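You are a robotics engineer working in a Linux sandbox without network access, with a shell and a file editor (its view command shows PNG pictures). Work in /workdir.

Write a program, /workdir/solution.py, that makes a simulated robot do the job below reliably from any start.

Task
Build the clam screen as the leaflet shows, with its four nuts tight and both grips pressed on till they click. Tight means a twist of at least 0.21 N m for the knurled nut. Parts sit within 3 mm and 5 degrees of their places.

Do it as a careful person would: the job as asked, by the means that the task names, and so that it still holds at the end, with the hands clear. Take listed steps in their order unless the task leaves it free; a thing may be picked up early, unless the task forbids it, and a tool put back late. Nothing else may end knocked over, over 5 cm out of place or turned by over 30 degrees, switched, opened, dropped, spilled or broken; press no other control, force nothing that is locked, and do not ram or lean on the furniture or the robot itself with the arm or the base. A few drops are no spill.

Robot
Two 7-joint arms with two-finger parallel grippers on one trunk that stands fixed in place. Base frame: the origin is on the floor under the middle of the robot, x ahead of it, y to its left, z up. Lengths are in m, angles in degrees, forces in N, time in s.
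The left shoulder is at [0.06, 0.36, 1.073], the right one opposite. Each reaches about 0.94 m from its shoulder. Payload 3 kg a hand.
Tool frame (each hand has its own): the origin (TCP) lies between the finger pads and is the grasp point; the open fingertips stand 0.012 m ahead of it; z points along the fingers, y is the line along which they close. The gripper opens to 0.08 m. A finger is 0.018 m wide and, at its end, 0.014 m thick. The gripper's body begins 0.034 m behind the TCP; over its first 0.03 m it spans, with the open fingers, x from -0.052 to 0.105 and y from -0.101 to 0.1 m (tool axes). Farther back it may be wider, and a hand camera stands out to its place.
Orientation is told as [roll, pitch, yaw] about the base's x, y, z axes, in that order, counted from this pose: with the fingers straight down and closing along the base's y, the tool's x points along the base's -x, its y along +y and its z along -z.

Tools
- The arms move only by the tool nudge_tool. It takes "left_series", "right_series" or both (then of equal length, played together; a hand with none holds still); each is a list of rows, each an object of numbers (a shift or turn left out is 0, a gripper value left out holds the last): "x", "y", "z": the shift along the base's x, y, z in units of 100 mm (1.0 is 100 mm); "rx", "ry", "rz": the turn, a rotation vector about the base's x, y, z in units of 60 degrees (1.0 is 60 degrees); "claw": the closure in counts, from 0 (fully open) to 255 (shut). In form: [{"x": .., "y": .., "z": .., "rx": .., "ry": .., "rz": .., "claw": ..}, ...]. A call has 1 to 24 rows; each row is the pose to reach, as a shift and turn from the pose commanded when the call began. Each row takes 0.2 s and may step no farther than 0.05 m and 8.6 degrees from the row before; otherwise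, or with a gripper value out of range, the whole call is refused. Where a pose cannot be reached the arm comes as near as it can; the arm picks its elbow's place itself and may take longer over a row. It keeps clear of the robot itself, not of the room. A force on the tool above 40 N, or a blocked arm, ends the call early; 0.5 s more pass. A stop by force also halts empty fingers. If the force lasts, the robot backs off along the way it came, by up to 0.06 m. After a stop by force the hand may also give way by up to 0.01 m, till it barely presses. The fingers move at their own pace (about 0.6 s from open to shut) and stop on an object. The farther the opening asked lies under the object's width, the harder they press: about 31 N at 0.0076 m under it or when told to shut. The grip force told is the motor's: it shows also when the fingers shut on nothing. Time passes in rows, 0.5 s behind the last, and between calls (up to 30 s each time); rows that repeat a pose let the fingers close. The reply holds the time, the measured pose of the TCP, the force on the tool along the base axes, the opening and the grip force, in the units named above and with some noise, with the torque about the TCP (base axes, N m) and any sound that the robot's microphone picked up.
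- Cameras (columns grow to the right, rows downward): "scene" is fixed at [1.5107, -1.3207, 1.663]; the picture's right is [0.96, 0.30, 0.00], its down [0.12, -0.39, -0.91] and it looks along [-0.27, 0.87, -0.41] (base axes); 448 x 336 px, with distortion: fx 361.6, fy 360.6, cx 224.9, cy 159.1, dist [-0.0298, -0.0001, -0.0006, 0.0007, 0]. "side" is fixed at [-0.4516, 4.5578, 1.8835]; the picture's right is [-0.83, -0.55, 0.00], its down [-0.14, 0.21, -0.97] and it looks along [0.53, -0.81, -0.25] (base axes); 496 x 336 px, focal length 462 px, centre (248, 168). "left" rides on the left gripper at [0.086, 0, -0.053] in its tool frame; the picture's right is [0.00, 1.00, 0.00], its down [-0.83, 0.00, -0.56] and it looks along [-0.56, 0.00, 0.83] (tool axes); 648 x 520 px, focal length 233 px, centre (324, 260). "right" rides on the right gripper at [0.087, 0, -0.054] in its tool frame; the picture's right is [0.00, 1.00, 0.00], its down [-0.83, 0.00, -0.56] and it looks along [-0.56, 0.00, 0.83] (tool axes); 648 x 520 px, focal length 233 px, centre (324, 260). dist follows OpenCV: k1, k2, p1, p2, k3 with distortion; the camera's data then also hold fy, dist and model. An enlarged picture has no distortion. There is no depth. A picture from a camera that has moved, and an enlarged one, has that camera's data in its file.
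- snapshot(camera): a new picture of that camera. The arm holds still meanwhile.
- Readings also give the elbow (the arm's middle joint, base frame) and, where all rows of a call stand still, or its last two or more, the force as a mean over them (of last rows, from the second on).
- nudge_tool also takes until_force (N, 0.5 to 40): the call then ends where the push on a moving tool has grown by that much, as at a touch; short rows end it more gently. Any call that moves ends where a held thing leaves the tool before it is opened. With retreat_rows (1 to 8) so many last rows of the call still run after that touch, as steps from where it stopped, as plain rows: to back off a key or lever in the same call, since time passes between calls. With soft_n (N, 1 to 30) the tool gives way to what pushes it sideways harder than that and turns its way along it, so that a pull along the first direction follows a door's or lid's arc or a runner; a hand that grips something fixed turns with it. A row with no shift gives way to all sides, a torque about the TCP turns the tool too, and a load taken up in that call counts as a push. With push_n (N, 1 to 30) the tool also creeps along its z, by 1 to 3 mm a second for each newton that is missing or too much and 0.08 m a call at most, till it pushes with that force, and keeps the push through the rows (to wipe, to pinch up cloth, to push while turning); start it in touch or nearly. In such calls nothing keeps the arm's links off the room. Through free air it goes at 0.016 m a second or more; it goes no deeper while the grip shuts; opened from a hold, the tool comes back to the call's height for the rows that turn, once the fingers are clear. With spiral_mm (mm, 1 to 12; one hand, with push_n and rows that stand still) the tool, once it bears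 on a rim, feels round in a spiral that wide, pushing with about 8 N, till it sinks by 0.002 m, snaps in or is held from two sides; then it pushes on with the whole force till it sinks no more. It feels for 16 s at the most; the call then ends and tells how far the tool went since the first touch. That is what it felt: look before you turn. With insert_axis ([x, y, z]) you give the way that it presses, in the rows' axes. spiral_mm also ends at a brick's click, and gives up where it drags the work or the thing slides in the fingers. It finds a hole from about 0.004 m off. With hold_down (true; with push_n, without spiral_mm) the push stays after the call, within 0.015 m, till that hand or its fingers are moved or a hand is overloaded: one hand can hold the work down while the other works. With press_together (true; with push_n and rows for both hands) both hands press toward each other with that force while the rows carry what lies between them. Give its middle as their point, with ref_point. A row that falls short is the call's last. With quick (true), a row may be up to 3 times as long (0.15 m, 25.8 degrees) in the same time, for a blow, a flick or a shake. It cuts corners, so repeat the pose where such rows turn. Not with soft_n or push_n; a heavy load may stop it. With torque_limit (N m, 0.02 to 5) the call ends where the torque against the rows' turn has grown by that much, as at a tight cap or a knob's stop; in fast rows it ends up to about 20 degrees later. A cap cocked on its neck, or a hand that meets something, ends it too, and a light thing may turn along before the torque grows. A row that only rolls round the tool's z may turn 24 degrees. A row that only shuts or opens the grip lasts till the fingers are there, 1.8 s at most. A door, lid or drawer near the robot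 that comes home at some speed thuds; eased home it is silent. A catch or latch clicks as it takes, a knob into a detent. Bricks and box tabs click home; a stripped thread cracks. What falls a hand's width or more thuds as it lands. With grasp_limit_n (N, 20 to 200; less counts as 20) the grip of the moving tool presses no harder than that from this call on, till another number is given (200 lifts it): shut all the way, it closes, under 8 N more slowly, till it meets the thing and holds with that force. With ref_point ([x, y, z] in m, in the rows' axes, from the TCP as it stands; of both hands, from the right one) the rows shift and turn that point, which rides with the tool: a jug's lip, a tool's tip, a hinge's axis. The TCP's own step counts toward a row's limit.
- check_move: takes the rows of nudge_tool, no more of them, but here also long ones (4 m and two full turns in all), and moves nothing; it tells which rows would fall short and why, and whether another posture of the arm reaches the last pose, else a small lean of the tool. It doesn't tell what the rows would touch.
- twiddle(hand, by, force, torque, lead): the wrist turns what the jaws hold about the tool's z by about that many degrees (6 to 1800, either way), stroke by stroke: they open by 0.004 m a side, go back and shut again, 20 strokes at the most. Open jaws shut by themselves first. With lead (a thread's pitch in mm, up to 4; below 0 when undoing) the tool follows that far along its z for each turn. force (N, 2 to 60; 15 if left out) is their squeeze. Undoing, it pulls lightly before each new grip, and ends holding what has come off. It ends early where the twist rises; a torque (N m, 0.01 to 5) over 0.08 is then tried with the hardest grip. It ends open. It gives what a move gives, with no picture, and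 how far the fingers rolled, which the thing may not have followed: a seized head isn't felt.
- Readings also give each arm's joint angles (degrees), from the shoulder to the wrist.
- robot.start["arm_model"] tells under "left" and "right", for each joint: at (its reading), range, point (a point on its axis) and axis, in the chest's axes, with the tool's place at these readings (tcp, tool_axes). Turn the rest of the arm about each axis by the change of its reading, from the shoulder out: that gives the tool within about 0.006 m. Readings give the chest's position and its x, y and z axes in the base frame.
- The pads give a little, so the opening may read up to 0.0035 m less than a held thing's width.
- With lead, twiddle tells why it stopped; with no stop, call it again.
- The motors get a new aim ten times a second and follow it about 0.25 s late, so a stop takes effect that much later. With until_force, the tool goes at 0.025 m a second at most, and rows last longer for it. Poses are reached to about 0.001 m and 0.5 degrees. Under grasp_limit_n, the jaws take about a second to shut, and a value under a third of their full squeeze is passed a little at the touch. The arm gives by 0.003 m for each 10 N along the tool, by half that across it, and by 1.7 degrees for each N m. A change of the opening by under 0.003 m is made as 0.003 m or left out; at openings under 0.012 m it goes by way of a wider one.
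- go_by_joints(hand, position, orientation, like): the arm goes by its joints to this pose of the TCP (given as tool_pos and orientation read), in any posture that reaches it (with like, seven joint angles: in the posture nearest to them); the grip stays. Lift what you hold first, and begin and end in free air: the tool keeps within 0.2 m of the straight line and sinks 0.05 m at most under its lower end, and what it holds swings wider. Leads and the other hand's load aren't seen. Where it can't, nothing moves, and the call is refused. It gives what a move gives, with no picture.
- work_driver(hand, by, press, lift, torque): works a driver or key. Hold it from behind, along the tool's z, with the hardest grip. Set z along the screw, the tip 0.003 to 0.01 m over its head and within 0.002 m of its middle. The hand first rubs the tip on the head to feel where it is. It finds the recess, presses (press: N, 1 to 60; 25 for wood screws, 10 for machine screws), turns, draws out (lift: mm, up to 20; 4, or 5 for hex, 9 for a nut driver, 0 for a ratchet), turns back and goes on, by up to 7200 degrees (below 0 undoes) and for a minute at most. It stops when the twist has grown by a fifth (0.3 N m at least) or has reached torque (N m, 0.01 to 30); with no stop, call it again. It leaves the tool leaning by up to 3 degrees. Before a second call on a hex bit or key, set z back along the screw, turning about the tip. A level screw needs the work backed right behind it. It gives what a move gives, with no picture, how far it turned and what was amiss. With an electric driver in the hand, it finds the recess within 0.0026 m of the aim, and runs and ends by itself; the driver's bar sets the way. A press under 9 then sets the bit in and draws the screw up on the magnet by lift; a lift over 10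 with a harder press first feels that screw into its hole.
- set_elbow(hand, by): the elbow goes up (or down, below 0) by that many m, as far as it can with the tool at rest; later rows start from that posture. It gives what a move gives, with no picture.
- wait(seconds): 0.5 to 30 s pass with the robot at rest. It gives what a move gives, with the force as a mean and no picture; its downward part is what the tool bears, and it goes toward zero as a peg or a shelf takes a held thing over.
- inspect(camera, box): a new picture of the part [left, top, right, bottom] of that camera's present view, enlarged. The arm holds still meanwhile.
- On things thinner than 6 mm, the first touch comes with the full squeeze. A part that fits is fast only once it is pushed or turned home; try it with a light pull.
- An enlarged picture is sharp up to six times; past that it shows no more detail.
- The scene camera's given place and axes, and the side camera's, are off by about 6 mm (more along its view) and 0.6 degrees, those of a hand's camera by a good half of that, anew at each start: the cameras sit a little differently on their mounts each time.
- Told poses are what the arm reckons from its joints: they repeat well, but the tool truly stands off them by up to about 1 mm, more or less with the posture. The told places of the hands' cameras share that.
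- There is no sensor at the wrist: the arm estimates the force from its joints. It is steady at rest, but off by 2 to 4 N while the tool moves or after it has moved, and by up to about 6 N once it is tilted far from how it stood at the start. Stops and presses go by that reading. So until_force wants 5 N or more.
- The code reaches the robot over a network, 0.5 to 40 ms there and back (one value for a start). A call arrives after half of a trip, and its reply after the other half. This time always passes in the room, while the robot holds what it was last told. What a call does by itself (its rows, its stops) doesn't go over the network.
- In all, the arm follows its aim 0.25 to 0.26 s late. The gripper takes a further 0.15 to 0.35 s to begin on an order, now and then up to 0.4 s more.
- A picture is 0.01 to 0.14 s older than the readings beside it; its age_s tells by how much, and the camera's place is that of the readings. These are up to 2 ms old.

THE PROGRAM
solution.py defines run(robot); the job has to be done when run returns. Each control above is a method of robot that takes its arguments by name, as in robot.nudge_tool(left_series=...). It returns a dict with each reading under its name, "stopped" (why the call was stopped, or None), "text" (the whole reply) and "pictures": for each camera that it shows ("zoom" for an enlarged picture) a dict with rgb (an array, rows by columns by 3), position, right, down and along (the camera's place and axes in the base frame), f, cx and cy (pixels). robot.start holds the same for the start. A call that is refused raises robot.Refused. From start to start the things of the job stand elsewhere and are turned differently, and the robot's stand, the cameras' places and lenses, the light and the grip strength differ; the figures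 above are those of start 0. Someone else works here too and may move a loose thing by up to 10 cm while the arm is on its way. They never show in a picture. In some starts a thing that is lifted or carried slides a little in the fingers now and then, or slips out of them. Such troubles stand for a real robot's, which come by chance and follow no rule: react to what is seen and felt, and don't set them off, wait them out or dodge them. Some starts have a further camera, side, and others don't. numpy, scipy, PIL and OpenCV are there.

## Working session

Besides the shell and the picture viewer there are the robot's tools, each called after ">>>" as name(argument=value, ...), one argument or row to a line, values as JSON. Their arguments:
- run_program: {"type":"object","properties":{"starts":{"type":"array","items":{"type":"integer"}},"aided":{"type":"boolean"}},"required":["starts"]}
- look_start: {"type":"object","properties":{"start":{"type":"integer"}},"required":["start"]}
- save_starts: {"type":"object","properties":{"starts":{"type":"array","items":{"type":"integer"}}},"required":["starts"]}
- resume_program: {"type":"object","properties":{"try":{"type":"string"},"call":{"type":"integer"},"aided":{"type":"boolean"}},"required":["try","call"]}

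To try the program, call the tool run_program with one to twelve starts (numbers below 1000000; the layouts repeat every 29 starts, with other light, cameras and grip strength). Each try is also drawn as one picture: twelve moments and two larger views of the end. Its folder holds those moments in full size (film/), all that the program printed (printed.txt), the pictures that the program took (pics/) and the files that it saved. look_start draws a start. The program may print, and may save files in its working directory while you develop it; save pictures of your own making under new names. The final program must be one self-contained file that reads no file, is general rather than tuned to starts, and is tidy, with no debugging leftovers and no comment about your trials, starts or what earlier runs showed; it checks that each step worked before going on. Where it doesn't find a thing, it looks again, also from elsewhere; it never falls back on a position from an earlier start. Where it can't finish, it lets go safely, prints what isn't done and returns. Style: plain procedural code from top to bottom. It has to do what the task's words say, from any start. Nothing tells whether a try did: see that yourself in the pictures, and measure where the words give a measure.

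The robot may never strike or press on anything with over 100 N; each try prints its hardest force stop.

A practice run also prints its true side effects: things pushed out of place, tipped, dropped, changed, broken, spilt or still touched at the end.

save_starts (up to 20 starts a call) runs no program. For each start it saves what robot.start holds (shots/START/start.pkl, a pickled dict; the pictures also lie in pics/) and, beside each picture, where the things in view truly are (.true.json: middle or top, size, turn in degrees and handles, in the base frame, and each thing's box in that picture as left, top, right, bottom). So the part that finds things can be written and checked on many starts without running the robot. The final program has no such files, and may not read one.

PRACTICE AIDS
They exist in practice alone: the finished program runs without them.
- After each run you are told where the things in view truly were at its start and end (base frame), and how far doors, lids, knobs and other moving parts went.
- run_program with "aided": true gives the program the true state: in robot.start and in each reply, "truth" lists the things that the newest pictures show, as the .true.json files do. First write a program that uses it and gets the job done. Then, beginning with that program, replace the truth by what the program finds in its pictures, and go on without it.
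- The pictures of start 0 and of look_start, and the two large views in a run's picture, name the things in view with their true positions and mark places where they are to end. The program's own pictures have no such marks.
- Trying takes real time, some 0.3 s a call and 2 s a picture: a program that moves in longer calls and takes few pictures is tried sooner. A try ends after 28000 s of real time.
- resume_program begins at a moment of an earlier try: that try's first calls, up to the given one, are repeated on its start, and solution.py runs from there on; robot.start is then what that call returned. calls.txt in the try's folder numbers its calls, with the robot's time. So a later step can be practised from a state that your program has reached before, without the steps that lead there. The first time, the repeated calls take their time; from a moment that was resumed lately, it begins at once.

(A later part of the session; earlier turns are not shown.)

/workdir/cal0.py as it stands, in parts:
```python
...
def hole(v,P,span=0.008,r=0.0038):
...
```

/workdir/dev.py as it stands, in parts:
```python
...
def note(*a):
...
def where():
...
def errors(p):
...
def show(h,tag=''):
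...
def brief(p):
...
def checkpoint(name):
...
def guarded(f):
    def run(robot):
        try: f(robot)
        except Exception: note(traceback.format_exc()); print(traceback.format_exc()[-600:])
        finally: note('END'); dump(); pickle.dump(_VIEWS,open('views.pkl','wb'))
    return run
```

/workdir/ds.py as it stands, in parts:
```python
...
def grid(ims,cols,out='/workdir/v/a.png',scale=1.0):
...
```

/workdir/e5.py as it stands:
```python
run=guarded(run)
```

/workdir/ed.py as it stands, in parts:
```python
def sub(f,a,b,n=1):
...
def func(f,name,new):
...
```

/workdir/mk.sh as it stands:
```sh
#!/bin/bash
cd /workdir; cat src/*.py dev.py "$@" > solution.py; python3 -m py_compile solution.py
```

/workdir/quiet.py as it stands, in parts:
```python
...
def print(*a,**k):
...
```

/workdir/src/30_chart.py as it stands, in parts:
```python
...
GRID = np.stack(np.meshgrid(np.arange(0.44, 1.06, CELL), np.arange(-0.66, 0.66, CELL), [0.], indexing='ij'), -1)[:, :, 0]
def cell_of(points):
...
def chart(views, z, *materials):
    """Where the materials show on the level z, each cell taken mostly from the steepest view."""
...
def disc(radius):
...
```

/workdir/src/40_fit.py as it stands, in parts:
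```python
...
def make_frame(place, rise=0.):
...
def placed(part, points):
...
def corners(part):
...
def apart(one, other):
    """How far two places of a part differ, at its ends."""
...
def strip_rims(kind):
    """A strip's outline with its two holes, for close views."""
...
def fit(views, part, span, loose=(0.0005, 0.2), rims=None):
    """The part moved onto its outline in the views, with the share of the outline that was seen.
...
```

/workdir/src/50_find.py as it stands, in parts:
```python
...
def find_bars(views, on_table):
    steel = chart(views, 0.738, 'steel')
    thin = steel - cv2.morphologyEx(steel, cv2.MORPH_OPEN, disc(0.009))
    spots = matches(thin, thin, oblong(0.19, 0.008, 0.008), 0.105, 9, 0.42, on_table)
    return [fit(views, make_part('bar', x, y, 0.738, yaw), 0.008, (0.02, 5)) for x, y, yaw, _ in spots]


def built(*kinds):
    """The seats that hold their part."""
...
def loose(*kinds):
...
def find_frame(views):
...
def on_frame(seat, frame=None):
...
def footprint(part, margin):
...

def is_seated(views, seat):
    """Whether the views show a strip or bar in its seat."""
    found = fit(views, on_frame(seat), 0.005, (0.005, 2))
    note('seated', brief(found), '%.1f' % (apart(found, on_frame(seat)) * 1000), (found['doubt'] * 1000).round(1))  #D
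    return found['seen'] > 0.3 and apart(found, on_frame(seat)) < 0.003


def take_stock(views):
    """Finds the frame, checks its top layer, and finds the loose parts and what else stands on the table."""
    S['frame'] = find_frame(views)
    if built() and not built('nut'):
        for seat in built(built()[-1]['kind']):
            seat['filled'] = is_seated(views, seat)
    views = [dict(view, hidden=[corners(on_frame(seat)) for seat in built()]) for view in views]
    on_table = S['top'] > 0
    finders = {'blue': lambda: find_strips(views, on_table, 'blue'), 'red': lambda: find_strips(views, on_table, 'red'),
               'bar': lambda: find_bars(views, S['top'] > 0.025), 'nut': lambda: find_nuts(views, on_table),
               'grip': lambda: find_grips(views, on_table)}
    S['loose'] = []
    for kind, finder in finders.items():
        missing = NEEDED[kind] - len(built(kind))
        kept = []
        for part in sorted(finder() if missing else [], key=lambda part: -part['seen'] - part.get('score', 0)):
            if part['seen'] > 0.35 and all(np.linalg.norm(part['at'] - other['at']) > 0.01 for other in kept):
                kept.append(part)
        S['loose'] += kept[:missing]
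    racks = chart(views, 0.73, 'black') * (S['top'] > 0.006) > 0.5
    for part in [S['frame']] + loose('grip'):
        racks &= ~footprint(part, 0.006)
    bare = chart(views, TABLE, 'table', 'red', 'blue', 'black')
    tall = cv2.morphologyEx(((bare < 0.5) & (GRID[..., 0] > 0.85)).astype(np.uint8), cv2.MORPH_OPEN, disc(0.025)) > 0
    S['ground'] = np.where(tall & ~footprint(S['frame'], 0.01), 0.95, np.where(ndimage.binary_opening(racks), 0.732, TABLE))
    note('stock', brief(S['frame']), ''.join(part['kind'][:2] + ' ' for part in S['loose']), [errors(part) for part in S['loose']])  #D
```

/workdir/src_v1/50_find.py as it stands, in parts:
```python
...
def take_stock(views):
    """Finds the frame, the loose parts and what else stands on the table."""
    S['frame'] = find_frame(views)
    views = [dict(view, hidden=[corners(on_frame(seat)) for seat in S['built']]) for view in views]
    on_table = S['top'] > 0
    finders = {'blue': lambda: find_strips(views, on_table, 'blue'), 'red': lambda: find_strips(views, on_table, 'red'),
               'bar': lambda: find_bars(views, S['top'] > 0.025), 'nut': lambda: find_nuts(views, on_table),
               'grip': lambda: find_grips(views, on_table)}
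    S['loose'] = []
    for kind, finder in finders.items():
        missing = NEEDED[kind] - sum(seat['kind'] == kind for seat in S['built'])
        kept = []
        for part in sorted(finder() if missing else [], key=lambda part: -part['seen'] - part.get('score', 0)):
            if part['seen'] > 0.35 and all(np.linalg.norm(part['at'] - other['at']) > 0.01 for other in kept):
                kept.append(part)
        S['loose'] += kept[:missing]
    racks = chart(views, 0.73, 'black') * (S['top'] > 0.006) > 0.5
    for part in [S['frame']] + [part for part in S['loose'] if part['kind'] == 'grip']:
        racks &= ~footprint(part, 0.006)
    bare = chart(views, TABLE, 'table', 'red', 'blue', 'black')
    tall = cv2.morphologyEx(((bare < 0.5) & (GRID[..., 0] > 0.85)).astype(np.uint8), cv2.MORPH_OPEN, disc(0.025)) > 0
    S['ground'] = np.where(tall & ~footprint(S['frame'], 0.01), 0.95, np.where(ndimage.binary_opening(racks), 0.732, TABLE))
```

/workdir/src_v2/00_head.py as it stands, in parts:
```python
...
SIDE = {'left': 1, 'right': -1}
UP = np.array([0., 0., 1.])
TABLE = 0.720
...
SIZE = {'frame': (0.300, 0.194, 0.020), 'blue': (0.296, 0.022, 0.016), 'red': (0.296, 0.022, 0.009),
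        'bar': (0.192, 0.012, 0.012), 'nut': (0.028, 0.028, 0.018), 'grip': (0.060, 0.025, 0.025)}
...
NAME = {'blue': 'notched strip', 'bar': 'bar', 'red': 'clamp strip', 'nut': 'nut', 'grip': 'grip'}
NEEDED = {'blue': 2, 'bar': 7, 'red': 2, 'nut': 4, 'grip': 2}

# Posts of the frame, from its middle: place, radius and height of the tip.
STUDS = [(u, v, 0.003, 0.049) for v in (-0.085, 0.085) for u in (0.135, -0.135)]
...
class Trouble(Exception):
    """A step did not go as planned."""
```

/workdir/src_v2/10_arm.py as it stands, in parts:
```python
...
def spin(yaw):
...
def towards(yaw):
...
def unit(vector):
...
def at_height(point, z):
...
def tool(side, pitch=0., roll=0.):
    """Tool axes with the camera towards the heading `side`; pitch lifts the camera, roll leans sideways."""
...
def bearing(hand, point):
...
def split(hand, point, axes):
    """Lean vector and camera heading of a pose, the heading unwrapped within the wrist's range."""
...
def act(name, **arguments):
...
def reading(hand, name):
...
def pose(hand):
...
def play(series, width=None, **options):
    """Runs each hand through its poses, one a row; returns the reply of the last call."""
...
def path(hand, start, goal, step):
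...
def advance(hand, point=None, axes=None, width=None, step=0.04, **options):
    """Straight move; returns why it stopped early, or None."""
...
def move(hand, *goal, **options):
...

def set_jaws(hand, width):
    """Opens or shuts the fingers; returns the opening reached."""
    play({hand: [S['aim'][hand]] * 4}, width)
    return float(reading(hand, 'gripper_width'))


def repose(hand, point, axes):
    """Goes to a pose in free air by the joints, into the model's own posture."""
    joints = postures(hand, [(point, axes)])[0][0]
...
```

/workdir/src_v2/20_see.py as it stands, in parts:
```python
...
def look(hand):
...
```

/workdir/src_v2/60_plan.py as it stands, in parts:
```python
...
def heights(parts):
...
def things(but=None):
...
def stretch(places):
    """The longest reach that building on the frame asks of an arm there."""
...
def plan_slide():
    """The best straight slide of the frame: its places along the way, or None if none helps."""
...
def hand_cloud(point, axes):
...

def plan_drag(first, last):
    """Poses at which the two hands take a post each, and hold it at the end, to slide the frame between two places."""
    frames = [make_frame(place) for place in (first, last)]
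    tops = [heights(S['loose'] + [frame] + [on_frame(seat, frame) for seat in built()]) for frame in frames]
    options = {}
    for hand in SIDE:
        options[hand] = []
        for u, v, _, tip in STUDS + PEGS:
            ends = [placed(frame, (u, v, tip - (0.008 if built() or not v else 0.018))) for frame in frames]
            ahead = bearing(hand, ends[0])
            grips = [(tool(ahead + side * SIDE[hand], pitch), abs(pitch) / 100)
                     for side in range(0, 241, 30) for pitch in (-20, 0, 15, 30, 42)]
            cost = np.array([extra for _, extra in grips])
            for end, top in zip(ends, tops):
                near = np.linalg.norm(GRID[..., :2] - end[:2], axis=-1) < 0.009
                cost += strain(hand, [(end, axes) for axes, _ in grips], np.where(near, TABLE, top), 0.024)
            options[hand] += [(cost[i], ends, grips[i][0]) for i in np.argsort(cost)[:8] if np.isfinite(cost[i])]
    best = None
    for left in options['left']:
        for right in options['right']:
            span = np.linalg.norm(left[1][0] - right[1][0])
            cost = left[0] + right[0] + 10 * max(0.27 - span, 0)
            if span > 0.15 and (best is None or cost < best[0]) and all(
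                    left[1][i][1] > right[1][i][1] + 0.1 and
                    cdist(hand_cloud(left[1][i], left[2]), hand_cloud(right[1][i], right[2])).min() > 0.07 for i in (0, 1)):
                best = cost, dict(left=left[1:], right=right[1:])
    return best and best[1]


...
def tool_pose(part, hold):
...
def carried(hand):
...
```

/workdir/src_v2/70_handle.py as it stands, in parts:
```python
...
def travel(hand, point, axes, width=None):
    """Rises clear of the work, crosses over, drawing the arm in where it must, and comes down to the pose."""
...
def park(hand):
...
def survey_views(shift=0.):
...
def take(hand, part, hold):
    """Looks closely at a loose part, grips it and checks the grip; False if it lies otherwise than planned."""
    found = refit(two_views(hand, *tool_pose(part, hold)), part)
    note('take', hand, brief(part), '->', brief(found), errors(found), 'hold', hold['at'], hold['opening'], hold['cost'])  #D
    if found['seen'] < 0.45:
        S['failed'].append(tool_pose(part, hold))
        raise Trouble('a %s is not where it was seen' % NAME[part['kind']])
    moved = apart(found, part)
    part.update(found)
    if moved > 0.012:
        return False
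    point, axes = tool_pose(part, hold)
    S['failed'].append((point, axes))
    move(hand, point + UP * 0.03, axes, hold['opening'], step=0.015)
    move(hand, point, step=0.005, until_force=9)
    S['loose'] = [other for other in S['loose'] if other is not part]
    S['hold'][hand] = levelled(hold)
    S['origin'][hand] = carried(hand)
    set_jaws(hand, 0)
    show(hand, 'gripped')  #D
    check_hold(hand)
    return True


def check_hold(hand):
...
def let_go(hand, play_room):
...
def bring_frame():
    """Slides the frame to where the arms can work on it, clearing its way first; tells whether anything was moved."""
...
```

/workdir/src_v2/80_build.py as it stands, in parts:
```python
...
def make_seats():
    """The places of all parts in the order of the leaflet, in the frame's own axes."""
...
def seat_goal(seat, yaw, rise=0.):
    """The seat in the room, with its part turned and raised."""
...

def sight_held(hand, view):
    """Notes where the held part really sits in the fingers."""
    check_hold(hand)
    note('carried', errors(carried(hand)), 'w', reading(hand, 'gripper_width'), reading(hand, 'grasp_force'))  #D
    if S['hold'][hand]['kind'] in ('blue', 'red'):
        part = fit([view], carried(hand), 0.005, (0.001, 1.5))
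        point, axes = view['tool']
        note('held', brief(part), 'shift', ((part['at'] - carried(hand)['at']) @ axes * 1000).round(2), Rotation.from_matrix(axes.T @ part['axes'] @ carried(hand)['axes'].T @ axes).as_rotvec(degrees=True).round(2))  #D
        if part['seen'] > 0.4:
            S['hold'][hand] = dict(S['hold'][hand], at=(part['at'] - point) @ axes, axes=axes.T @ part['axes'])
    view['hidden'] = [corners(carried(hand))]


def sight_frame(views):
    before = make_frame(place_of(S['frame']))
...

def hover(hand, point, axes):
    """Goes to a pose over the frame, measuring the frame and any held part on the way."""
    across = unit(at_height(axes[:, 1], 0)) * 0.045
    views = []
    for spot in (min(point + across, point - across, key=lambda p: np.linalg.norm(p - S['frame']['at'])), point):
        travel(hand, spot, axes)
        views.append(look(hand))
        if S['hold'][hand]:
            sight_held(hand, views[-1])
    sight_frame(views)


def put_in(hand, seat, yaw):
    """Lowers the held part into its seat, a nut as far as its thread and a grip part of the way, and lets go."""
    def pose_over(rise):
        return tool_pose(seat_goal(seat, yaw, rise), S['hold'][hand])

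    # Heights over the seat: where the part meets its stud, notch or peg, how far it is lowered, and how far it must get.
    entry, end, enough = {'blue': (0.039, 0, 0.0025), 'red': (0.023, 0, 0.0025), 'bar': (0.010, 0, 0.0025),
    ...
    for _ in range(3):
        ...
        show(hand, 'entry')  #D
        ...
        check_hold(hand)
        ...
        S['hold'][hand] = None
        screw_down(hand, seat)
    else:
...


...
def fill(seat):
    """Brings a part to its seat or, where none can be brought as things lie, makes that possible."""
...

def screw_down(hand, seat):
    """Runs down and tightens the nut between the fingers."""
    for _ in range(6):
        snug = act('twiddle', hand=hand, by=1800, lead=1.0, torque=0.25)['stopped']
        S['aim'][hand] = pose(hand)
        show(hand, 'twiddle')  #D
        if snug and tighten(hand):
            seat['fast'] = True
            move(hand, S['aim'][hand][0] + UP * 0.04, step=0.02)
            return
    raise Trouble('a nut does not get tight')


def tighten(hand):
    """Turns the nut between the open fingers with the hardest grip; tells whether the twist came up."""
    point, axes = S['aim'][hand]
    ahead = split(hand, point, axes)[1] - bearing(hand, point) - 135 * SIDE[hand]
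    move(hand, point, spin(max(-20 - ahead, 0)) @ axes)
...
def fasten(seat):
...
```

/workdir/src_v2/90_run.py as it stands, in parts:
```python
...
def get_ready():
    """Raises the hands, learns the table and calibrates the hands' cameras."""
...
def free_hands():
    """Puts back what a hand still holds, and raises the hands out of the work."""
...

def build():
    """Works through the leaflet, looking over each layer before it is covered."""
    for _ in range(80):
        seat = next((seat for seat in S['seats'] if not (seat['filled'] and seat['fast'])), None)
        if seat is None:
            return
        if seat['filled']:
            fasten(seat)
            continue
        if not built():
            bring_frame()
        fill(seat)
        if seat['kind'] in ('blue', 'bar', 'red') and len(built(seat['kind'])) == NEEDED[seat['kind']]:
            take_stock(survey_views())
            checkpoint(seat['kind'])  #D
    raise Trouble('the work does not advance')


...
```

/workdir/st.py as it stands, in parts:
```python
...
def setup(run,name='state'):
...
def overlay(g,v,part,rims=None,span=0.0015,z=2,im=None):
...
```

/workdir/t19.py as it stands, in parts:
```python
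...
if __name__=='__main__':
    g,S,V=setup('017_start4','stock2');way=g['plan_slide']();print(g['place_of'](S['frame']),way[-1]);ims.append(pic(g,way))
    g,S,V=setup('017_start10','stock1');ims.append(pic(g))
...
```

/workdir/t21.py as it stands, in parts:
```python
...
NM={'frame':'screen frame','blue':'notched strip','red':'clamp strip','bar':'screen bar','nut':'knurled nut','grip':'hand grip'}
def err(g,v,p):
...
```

```bash
cd /workdir && sed -n 1,40p t19.py; ls runs/017_start4/*.pkl | tr '\n' ' '; cat > t24.py <<'EOF'
from st import *
g,S,V=setup('017_start4')
globals().update({k:v for k,v in g.items() if k not in('grid','views')})
way=plan_slide();print(way[0],way[-1],stretch(way[::4]))
import inspect
src=''.join(open(f).read() for f in sorted(glob.glob('src/6*.py')))
i=src.index('def plan_drag');j=src.index('    best = None',i)
exec(src[i:j]+'    return options\n',g)
for k in (4,8,12):
    o=g['plan_drag'](way[0],way[k]);print(k,way[k],{h:sorted(set((tuple(x[1][0][:2].round(2))) for x in o[h])) for h in o})
    r=[]
    for l in o['left']:
        for q in o['right']:
            r.append((min(cdist(hand_cloud(l[1][i],l[2]),hand_cloud(q[1][i],q[2])).min() for i in(0,1)),np.linalg.norm(l[1][0]-q[1][0]),l[0],q[0],np.degrees(split('left',l[1][0],l[2])[0]).round(),np.degrees(split('right',q[1][0],q[2])[0]).round()))
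    for x in sorted(r,key=lambda x:-x[0])[:3]: print('  ',x)
top=heights(things());im=np.clip((top-0.715)*4000,0,255).astype(np.uint8);im=cv2.cvtColor(im,8);im[S['top']<=0,0]=120
for p in way[::12]: im[footprint(make_frame(p),0)^footprint(make_frame(p),-0.003)]=(0,255,0)
cv2.imwrite('v/a.png',im[::-1,::-1])
EOF
python3 t24.py
```

```text
from st import *
ims=[]
def pic(g,way=None):
    S=g['S'];top=g['heights'](g['things']());im=np.dstack([np.clip((top-0.715)*6000,0,255)*(S['top']>0)]*3)
    if way is not None:
        P=g['frame_points'](way[-1],g['lattice']((-.15,.15),(-.097,.097),(0,0),step=0.01));im[g['cell_of'](P)]=(255,0,0)
    return im[::-1,::-1]
if __name__=='__main__':
    g,S,V=setup('017_start4','stock2');way=g['plan_slide']();print(g['place_of'](S['frame']),way[-1]);ims.append(pic(g,way))
    g,S,V=setup('017_start10','stock1');ims.append(pic(g))
    for p in g['loose']('blue'):
        w=g['ways_to_take']('left',p,True);print(g['brief'](p),len(w),[(x['at'].round(3),round(x['cost'],1)) for x in w[:5]])
    grid(ims,1,scale=1.2)
runs/017_start4/state.pkl runs/017_start4/stock0.pkl runs/017_start4/stock1.pkl runs/017_start4/stock2.pkl runs/017_start4/stock3.pkl runs/017_start4/stock4.pkl runs/017_start4/stock5.pkl runs/017_start4/stock6.pkl runs/017_start4/stock7.pkl runs/017_start4/views.pkl [ 0.806  -0.1778  9.6065] [ 0.67   -0.04   89.6065] [0.9436 0.9337 0.9213 0.9055 0.8723 0.8248 0.7743]
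4 [ 0.7833 -0.1548 22.9399] {'left': [(np.float64(0.66), np.float64(-0.12))], 'right': [(np.float64(0.66), np.float64(-0.12)), (np.float64(0.67), np.float64(-0.2)), (np.float64(0.69), np.float64(-0.28))]}
   (np.float64(0.018548317293089072), np.float64(0.17), np.float64(0.0), np.float64(0.0), array([ 0., -0.,  0.]), array([ 0., -0.,  0.]))
   (np.float64(0.018548317293088982), np.float64(0.17), np.float64(0.0), np.float64(0.0), array([ 0., -0.,  0.]), array([ 0., -0.,  0.]))
   (np.float64(0.017074566182367367), np.float64(0.17), np.float64(0.0), np.float64(0.0), array([ 0., -0.,  0.]), array([ 0., -0.,  0.]))
8 [ 0.7607 -0.1319 36.2732] {'left': [(np.float64(0.66), np.float64(-0.12))], 'right': [(np.float64(0.66), np.float64(-0.12)), (np.float64(0.67), np.float64(-0.2)), (np.float64(0.69), np.float64(-0.28))]}
   (np.float64(0.018548317293089072), np.float64(0.17), np.float64(0.0), np.float64(0.0), array([ 0., -0.,  0.]), array([ 0., -0.,  0.]))
   (np.float64(0.018548317293088982), np.float64(0.17), np.float64(0.0), np.float64(0.0), array([ 0., -0.,  0.]), array([ 0., -0.,  0.]))
   (np.float64(0.017324566902309352), np.float64(0.17), np.float64(0.0), np.float64(0.0), array([ 0., -0.,  0.]), array([ 0., -0.,  0.]))
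12 [ 0.738  -0.1089 49.6065] {'left': [(np.float64(0.66), np.float64(-0.12))], 'right': [(np.float64(0.66), np.float64(-0.12)), (np.float64(0.67), np.float64(-0.2)), (np.float64(0.69), np.float64(-0.28))]}
   (np.float64(0.016655313820482583), np.float64(0.17), np.float64(0.0), np.float64(0.0), array([ 0., -0.,  0.]), array([ 0., -0.,  0.]))
   (np.float64(0.0163448883895011), np.float64(0.17), np.float64(0.0), np.float64(0.0), array([ 0., -0.,  0.]), array([ 0., -0.,  0.]))
   (np.float64(0.015359374081762023), np.float64(0.17), np.float64(0.0), np.float64(0.0), array([ 0., -0.,  0.]), array([ 0., -0.,  0.]))
```

View /workdir/v/a.png

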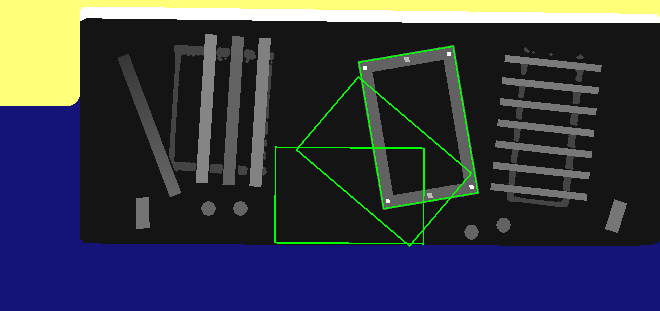

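```bash
cd /workdir && python3 - <<'EOF'
from ed import *
# ---- finding
func('50','is_seated','''
def is_seated(views, seat):
    """Whether the views show a strip or bar in its seat."""
    goal = on_frame(seat)
    found = fit(views, goal, 0.005, (0.001, 0.5))
    aside = np.abs((corners(found) - corners(goal)) @ goal['axes'][:, 1]).max()
    note('seated', seat['kind'], len(views), '%.2f %.1f' % (found['seen'], aside * 1000))  #D
    return found['seen'] > 0.35 and aside < 0.005


def next_seat():
    return next((seat for seat in S['seats'] if not (seat['filled'] and seat['fast'])), None)
''')
sub('50','''    """Finds the frame, checks its top layer, and finds the loose parts and what else stands on the table."""
    S['frame'] = find_frame(views)
    if built() and not built('nut'):
        for seat in built(built()[-1]['kind']):
            seat['filled'] = is_seated(views, seat)
''','''    """Finds the frame, the loose parts and what else stands on the table."""
    S['frame'] = find_frame(views)
    seat = next_seat()
    if seat and seat['kind'] in ('blue', 'bar', 'red'):
        seat['filled'] = is_seated(views, seat)
''')
sub('50',"""            if part['seen'] > 0.35 and all(np.linalg.norm(part['at'] - other['at']) > 0.01 for other in kept):
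""","""            if part['seen'] > 0.35 and all(np.linalg.norm(part['at'] - other['at']) > 0.01 for other in kept) and not (
                    kind == 'bar' and any(footprint(strip, 0.002)[cell_of(part['at'])] for strip in loose('blue'))):
""")
# ---- drag plan
sub('60',"""            options[hand] += [(cost[i], ends, grips[i][0]) for i in np.argsort(cost)[:8] if np.isfinite(cost[i])]
    best = None
    for left in options['left']:
        for right in options['right']:
            span = np.linalg.norm(left[1][0] - right[1][0])
            cost = left[0] + right[0] + 10 * max(0.27 - span, 0)
            if span > 0.15 and (best is None or cost < best[0]) and all(
                    left[1][i][1] > right[1][i][1] + 0.1 and
                    cdist(hand_cloud(left[1][i], left[2]), hand_cloud(right[1][i], right[2])).min() > 0.07 for i in (0, 1)):
                best = cost, dict(left=left[1:], right=right[1:])
    return best and best[1]
""","""            options[hand] += [(c, ends, axes) for c, (axes, _) in zip(cost, grips) if np.isfinite(c)]
    pairs = [(left[0] + right[0] + 10 * max(0.27 - np.linalg.norm(left[1][0] - right[1][0]), 0), left[1:], right[1:])
             for left in options['left'] for right in options['right']
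             if np.linalg.norm(left[1][0] - right[1][0]) > 0.15 and all(left[1][i][1] > right[1][i][1] + 0.1 for i in (0, 1))]
    for _, left, right in sorted(pairs, key=lambda pair: pair[0]):
        if all(cdist(hand_cloud(left[0][i], left[1]), hand_cloud(right[0][i], right[1])).min() > 0.07 for i in (0, 1)):
            return dict(left=left, right=right)
    return None
""")
# ---- arm
func('10','set_jaws','''
def set_jaws(hand, width):
    """Opens or shuts the fingers, once more if a force halts them; returns the opening reached."""
    for _ in range(2):
        if not play({hand: [S['aim'][hand]] * 4}, width)['stopped']:
            break
    return float(reading(hand, 'gripper_width'))
''')
# ---- take
sub('70',"""    moved = apart(found, part)
    part.update(found)
    if moved > 0.012:
        return False
    point, axes = tool_pose(part, hold)
""","""    planned, planned_axes = tool_pose(part, hold)
    part.update(found)
    point, axes = tool_pose(part, hold)
    if np.linalg.norm(point - planned) > 0.012 or not np.allclose(axes, planned_axes, atol=0.15):
        return False
""")
# ---- build
func('80','sight_held','''
def sight_held(hand, view):
    """Notes where a held strip really sits in the fingers, and masks the held part in the view."""
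    check_hold(hand)
    kind = S['hold'][hand]['kind']
    if kind in ('blue', 'red'):
        part = fit([view], carried(hand), 0.008, (0.01, 6), strip_rims(kind))
        point, axes = view['tool']
        note('held', brief(part), 'shift', ((part['at'] - carried(hand)['at']) @ axes * 1000).round(2), Rotation.from_matrix(axes.T @ part['axes'] @ carried(hand)['axes'].T @ axes).as_rotvec(degrees=True).round(2))  #D
        if part['seen'] > 0.5:
            S['hold'][hand] = dict(S['hold'][hand], at=(part['at'] - point) @ axes, axes=axes.T @ part['axes'])
    note('carried', kind, errors(carried(hand)), 'w', reading(hand, 'gripper_width'), reading(hand, 'grasp_force'))  #D
    view['hidden'] = [corners(carried(hand))]
''')
func('80','hover','''
def hover(hand, point, axes):
    """Goes to a pose over the frame, measuring the frame and any held part on the way."""
    across, back = unit(at_height(axes[:, 1], 0)) * 0.045, at_height(axes[:, 2], 0) * -0.05
    views = []
    for spot in (back + min(point + across, point - across, key=lambda p: np.linalg.norm(p - S['frame']['at'])), point):
        travel(hand, spot, axes)
        views.append(dict(look(hand), hidden=[]))
        if S['hold'][hand]:
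            sight_held(hand, views[-1])
        views[-1]['hidden'] += [corners(on_frame(seat)) for seat in built('nut', 'grip')]
    sight_frame(views)
''')
func('80','put_in','''
def circle_down(hand, point, axes, depth, radius):
    """Sinks in small circles, a strip swinging its far end too, so that the held part finds its post or notch."""
    hold = S['hold'][hand]
    strip = hold['kind'] in ('blue', 'red')
    pivot = axes @ max(placed(hold, [(0.135, 0, 0), (-0.135, 0, 0)]), key=lambda hole: hole[0]) * strip
    poses = []
    for i in range(1, 25):
        swing = spin(0.55 * math.sin(i * math.pi / 6) * strip)
        poses.append((point + pivot - swing @ pivot + towards(45 * i) * radius - UP * depth * i / 24, swing @ axes))
    return play({hand: poses}, until_force=13)['stopped']


def put_in(hand, seat, yaw):
    """Lowers the held part into its seat, a nut as far as its thread and a grip part of the way, and lets go."""
    def pose_over(rise):
        return tool_pose(seat_goal(seat, yaw, rise), S['hold'][hand])

    # Heights over the seat: where the part meets its stud, notch or peg, how far it is lowered, and how far it must get.
    entry, end, enough = {'blue': (0.039, -0.001, 0.003), 'red': (0.023, -0.001, 0.003), 'bar': (0.010, 0, 0.003),
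                          'nut': (0.014, 0.004, 0.0095), 'grip': (0.023, 0.008, 0.013)}[seat['kind']]
    clear = 0.791 - corners(on_frame(seat))[:, 2].min()
    for radius in (0.0008, 0.0013, 0.0018):
        hover(hand, *pose_over(clear))
        if not advance(hand, *pose_over(entry + 0.001), step=0.005, until_force=12):
            show(hand, 'entry')  #D
            circle_down(hand, *pose_over(entry + 0.001), 0.007, radius)
            note('felt %.1f' % ((pose(hand)[0][2] - pose_over(0)[0][2]) * 1000), reading(hand, 'contact_force'), bool(S['reading']['stopped']))  #D
            advance(hand, *pose_over(end), step=0.003, until_force=8)
        note('down %.1f' % ((pose(hand)[0][2] - pose_over(0)[0][2]) * 1000), reading(hand, 'contact_force'), bool(S['reading']['stopped']))  #D
        check_hold(hand)
        if pose(hand)[0][2] - pose_over(0)[0][2] < enough:
            break
        move(hand, at_height(pose(hand)[0], pose_over(clear + 0.02)[0][2]), step=0.005)
    else:
        raise Trouble('a %s does not go into its seat' % NAME[seat['kind']])
    seat['filled'] = True
    S['failed'].pop()
    if seat['kind'] == 'nut':
        S['hold'][hand] = None
        screw_down(hand, seat)
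    elif seat['kind'] == 'grip':
        let_go(hand, 0.02)
    else:
        let_go(hand, 0.007)
        seat['filled'] = is_seated([look(hand)], seat)
        if not seat['filled']:
            raise Trouble('a %s is not seen in its seat' % NAME[seat['kind']])
''')
func('80','screw_down','''
def screw_down(hand, seat):
    """Runs down and tightens the nut between the fingers."""
    lowest = on_frame(seat)['at'][2] + 0.005
    for _ in range(7):
        snug = act('twiddle', hand=hand, by=1800, lead=1.0, torque=TIGHT)['stopped']
        S['aim'][hand] = pose(hand)
        show(hand, 'twiddle')  #D
        if pose(hand)[0][2] < lowest:
            snug = True
            move(hand, at_height(pose(hand)[0], lowest + 0.001))
        if snug and tighten(hand, seat):
            seat['fast'] = True
            move(hand, S['aim'][hand][0] + UP * 0.04, step=0.02)
            return
    raise Trouble('a nut does not get tight')
''')
func('80','tighten','''
def tighten(hand, seat):
    """Turns a snug nut on with the hardest grip till the pads slip; tells whether the twist is then a tight nut's."""
    point = S['aim'][hand][0]
    start = tool(bearing(hand, point) + 135 * SIDE[hand] + 30)
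    felt = []
    for limit in [{}] * 4 + [dict(torque_limit=TIGHT)] * 3:
        move(hand, point, start, 0.042)
        if abs(set_jaws(hand, 0) - SIZE['nut'][0]) > 0.004:
            seat['filled'] = False
            raise Trouble('a nut is not on its stud')
        force = reading(hand, 'grasp_force')  #D
        felt.append(bool(play({hand: [(point, spin(-8 * i) @ start) for i in range(1, 7)]}, **limit)['stopped']))
        set_jaws(hand, 0.042)
    look(hand); note('twists', force, felt, [t['yaw'] for t in _T['truth'] if t['name'] == 'knurled nut' and np.linalg.norm(t['centre'] - point) < 0.02])  #D
    return sum(felt[4:]) >= 2
''')
sub('00',"NEEDED = {'blue': 2, 'bar': 7, 'red': 2, 'nut': 4, 'grip': 2}\n","NEEDED = {'blue': 2, 'bar': 7, 'red': 2, 'nut': 4, 'grip': 2}\nTIGHT = 0.21\n")
func('90','build','''
def build():
    """Takes the leaflet's next step until none is left."""
    idle = 0
    while next_seat():
        seat, count = next_seat(), len(built())
        if seat['filled']:
            fasten(seat)
            continue
        if not built():
            bring_frame()
        fill(seat)
        idle = idle + 1 if len(built()) == count else 0
        if idle > 5:
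            raise Trouble('the work does not advance')
        if not idle and len(built(seat['kind'])) == NEEDED[seat['kind']]: checkpoint(seat['kind'])  #D
''')
func('90','run','''
def run(robot):
    S.update(robot=robot, reading=robot.start, sounds='', usual={}, seats=make_seats(), loose=[], failed=[], origin={},
             ground=np.full(GRID.shape[:2], TABLE), mount={hand: np.zeros(6) for hand in SIDE},
             sag=dict.fromkeys(SIDE, 0.), hold=dict.fromkeys(SIDE))
    S['rack drawn'] = False
    S['aim'] = {hand: pose(hand) for hand in SIDE}
    work()


def work():
    setbacks = []
    while next_seat() and setbacks.count(len(built())) < 6:
        try:
            if 'frame' in S:
                free_hands()
                take_stock(survey_views((0, -0.03, 0.03)[len(setbacks) % 3]))
            else:
                get_ready()
            checkpoint('stock%d' % len(setbacks))  #D
            build()
        except (Trouble, S['robot'].Refused) as trouble:
            note('TROUBLE', trouble, where())  #D
            print('Looking again:', str(trouble)[:70])
            setbacks.append(len(built()))
    for hand in SIDE:
        try:
            free_hands()
            park(hand)
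        except (Trouble, S['robot'].Refused) as trouble:
            print('The %s hand is not parked: %s' % (hand, trouble))
    left = [NAME[seat['kind']] for seat in S['seats'] if not (seat['filled'] and seat['fast'])]
    print('Not in place or not fast: %s.' % ', '.join(left) if left else 'The screen is built.')
''')
EOF
cat >> dev.py <<'EOF'
def print(*a):
    if not str(a[0]).startswith('Looking'): sys.stdout.write(' '.join(map(str,a))[:int(400 if 'Error' in str(a[0]) else 60)]+'\n')
EOF
sed -i "s/print(traceback.format_exc()\[-600:\])/print(traceback.format_exc()[-300:])/" dev.py
cat ds.py | head -40; cat t18.py | head -40
```

```text
import glob,pickle,numpy as np,cv2
from PIL import Image
RUNS={int(f.split('start')[1].split('/')[0]):f for f in sorted(glob.glob('/workdir/runs/00[78]_start*/log.pkl'))}
def load(s): return {(h,t):dict(p,q=q,tool=tp,hand=h) for h,t,p,q,tp in pickle.load(open(RUNS[s],'rb'))}
def grid(ims,cols,out='/workdir/v/a.png',scale=1.0):
    ims=[np.dstack([i]*3) if i.ndim==2 else i for i in ims]
    ims=[np.clip(i,0,255).astype(np.uint8) for i in ims]
    h=max(i.shape[0] for i in ims);w=max(i.shape[1] for i in ims)
    rows=(len(ims)+cols-1)//cols;W=np.zeros((rows*h,cols*w,3),np.uint8)
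    for k,i in enumerate(ims): W[k//cols*h:k//cols*h+i.shape[0],k%cols*w:k%cols*w+i.shape[1]]=i
    if scale!=1: W=cv2.resize(W,None,fx=scale,fy=scale,interpolation=cv2.INTER_AREA if scale<1 else cv2.INTER_CUBIC)
    Image.fromarray(W).save(out)
from st import *
g,S,V=setup('017_start5');globals().update({k:x for k,x in g.items() if k not in('S',)})
ims=[]
for i in (126,127,139,189):
    v=V[i];F=v['frame']
    for s,f in zip(S['seats'],v['filled']): s['filled']=f
    v['hidden']=[corners(inhand(g,v,v['held']))]
    ims.append(overlay(g,v,F,frame_rims(),z=2,span=0.003)[:880])
grid(ims,2,scale=0.6)
```

```bash
cd /workdir && cat > t25.py <<'EOF'
# stock-taking on the first survey of each run
from st import *
from t21 import err,NM
import sys
from multiprocessing import Pool
def job(run):
    g,S,V=setup(run,'stock0');g['note']=lambda*a:0;g['errors']=lambda p:0
    vs=[g['mounted'](v) for v in V[:4]];T=sum([v['truth'] for v in vs],[]);S.pop('frame');g['take_stock'](vs)
    o=[]
    for p in [S['frame']]+S['loose']:
        e=err(g,{'truth':T},p)
        if p['kind']!='nut' and (np.abs(e[:3]).max()>3.5 or abs(e[3])>2 and p['kind'] not in('bar','grip') or p['seen']<0.6): o.append('%s%s'%(p['kind'],e.round(1)))
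    return run,[len(g['loose'](k)) for k in g['NEEDED']],' '.join(o)
if __name__=='__main__':
    for r in Pool(2).map(job,[os.path.basename(f) for f in sorted(glob.glob('runs/%s*'%sys.argv[1]))]): print(*r)
EOF
python3 t25.py 017; python3 - <<'EOF'
import sys;sys.path.insert(0,'/workdir')
from st import *
import time
g,S,V=setup('017_start4')
way=g['plan_slide']();t=time.time()
for last in way[:3:-4]:
    r=abs(last[2]-way[0][2])<50 and g['plan_drag'](way[0],last)
    print(last,r and {h:(e[0].round(3),np.degrees(g['split'](h,e[0],a)[0]).round(),round(g['split'](h,e[0],a)[1])) for h,(e,a) in r.items()},time.time()-t)
EOF
```

```text
017_start0 [2, 7, 2, 4, 2] 
017_start1 [2, 7, 2, 4, 2] bar[  65.6 -641.7    4.4    3.8   89.7    0.9    1. ]
017_start10 [2, 7, 2, 4, 2] bar[ 121.5 -578.3   -5.3   18.2   89.9    0.8    1.4]
017_start11 [2, 7, 2, 4, 2] 
017_start12 [2, 7, 2, 4, 2] bar[  4.3  -2.3   7.  -89.7  87.4   0.9   1.1]
017_start2 [2, 7, 2, 4, 2] 
017_start3 [2, 7, 2, 4, 2] bar[  2.5  -2.9   3.9 -89.9  89.    0.9   1.2] bar[ 4.4 -2.3  5.8 90.  88.5  0.8  1.4] bar[ 3.  -1.9  5.  89.8 88.7  0.8  1.4] bar[ 4.3 -1.   7.  89.2 87.9  0.8  1.4] bar[ 4.4 -0.2  7.3 89.2 88.2  0.8  1.4]
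017_start4 [2, 7, 2, 4, 2] 
017_start5 [2, 7, 2, 4, 2] 
017_start6 [2, 7, 2, 4, 2] 
017_start8 [2, 7, 2, 4, 2] 
017_start9 [2, 7, 2, 4, 2] 
[ 0.67   -0.04   89.6065] False 1.4543533325195312e-05
[ 0.6927 -0.063  76.2732] False 0.0003960132598876953
[ 0.7153 -0.0859 62.9399] False 0.0005128383636474609
[ 0.738  -0.1089 49.6065] {'left': (array([ 0.659, -0.117,  0.761]), array([-19.,  -7.,   0.]), 111), 'right': (array([ 0.687, -0.284,  0.761]), array([16., 12., -0.]), -53)} 1.5292539596557617
[ 0.7607 -0.1319 36.2732] {'left': (array([ 0.659, -0.117,  0.761]), array([-19.,  -7.,   0.]), 111), 'right': (array([ 0.687, -0.284,  0.761]), array([ 0., -0.,  0.]), -53)} 2.8101699352264404
[ 0.7833 -0.1548 22.9399] {'left': (array([ 0.659, -0.117,  0.761]), array([-19.,  -7.,   0.]), 111), 'right': (array([ 0.687, -0.284,  0.761]), array([ 0., -0.,  0.]), -53)} 4.042760610580444
```

```bash
cd /workdir && cat > t26.py <<'EOF'
from st import *
ims=[]
for run in('017_start1','017_start10'):
    g,S,V=setup(run,'stock0');g['note']=lambda*a:0;g['errors']=lambda p:0
    vs=[g['mounted'](v) for v in V[:4]]
    B=g['find_bars'](vs,S['top']>0.025)
    for b in B: print(g['brief'](b))
    b=max(B,key=lambda b:b['at'][1])
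    v=min(vs,key=lambda v:np.linalg.norm(v['eye']-b['at']));c=g['project'](v,b['at']).astype(int)
    im=overlay(g,v,b,z=3);y,x=max(c[1]*3-250,0),max(c[0]*3-250,0);ims.append(im[y:y+500,x:x+500])
    ims.append(cv2.resize(g['layer'](v,('steel',)),None,fx=3,fy=3)[y:y+500,x:x+500]*255)
grid(ims,4,scale=0.7)
EOF
python3 t26.py
```

```text
bar [ 0.761  -0.3804  0.7382] y93.29 t-0.6 seen 0.68 miss 1.86
bar [ 0.8036 -0.3773  0.7387] y93.36 t-0.6 seen 0.68 miss 1.90
bar [ 0.8465 -0.3751  0.7382] y93.36 t-0.9 seen 0.67 miss 1.90
bar [ 0.7179 -0.3826  0.7379] y93.22 t-0.7 seen 0.66 miss 1.93
bar [ 0.8928 -0.3732  0.735 ] y93.82 t0.5 seen 0.68 miss 1.62
bar [ 0.6749 -0.3857  0.7371] y93.60 t-0.4 seen 0.64 miss 1.96
bar [ 0.6323 -0.3875  0.7381] y93.63 t-0.3 seen 0.65 miss 1.95
bar [ 1.014 -0.042  0.738] y91.70 t0.0 seen 0.00 miss 1.00
bar [0.7888 0.2675 0.7336] y-0.75 t-0.3 seen 0.88 miss 0.96
bar [ 0.6974 -0.3856  0.7361] y107.75 t0.2 seen 0.95 miss 0.93
bar [ 0.8204 -0.3454  0.7366] y107.89 t-0.3 seen 0.88 miss 1.03
bar [ 0.7382 -0.3721  0.7359] y107.89 t-0.2 seen 0.90 miss 0.86
bar [ 0.7793 -0.3587  0.7367] y108.03 t0.0 seen 0.92 miss 0.87
bar [ 0.861  -0.3321  0.7381] y108.04 t0.4 seen 0.94 miss 0.87
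bar [ 0.9038 -0.3183  0.7374] y107.98 t-0.0 seen 0.78 miss 1.44
bar [ 0.6563 -0.3994  0.7364] y107.72 t0.6 seen 0.96 miss 0.82
bar [0.7966 0.3641 0.7475] y-1.52 t2.4 seen 0.49 miss 2.14
bar [0.7827 0.2598 0.7433] y-0.22 t0.1 seen 0.81 miss 1.43
```

View /workdir/v/a.png

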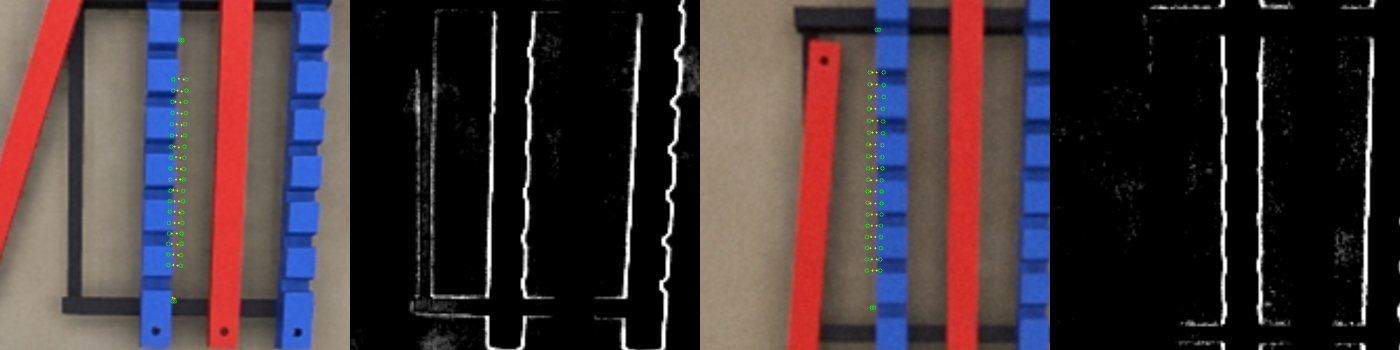

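```bash
cd /workdir && python3 - <<'EOF'
from ed import *
sub('50',"""for other in kept) and not (
                    kind == 'bar' and any(footprint(strip, 0.002)[cell_of(part['at'])] for strip in loose('blue'))):
""","""for other in kept):
""")
sub('50',"    steel = chart(views, 0.738, 'steel')\n","    steel = chart(views, 0.738, 'steel') * (1 - cv2.dilate(chart(views, 0.738, 'blue'), disc(0.008)))\n")
EOF
python3 t25.py 017 | cut -c1-120; ./mk.sh e5.py
```

```text
017_start0 [2, 7, 2, 4, 2] 
017_start1 [2, 7, 2, 4, 2] 
017_start10 [2, 7, 2, 4, 2] 
017_start11 [2, 7, 2, 4, 2] 
017_start12 [2, 7, 2, 4, 2] bar[  4.3  -2.3   7.  -89.7  87.4   0.9   1.1]
017_start2 [2, 7, 2, 4, 2] 
017_start3 [2, 7, 2, 4, 2] bar[  2.5  -2.9   3.9 -89.9  89.    0.9   1.2] bar[ 4.4 -2.3  5.8 90.  88.5  0.8  1.4] bar[ 3
017_start4 [2, 7, 2, 4, 2] 
017_start5 [2, 7, 2, 4, 2] 
017_start6 [2, 7, 2, 4, 2] 
017_start8 [2, 7, 2, 4, 2] 
017_start9 [2, 7, 2, 4, 2] 
```

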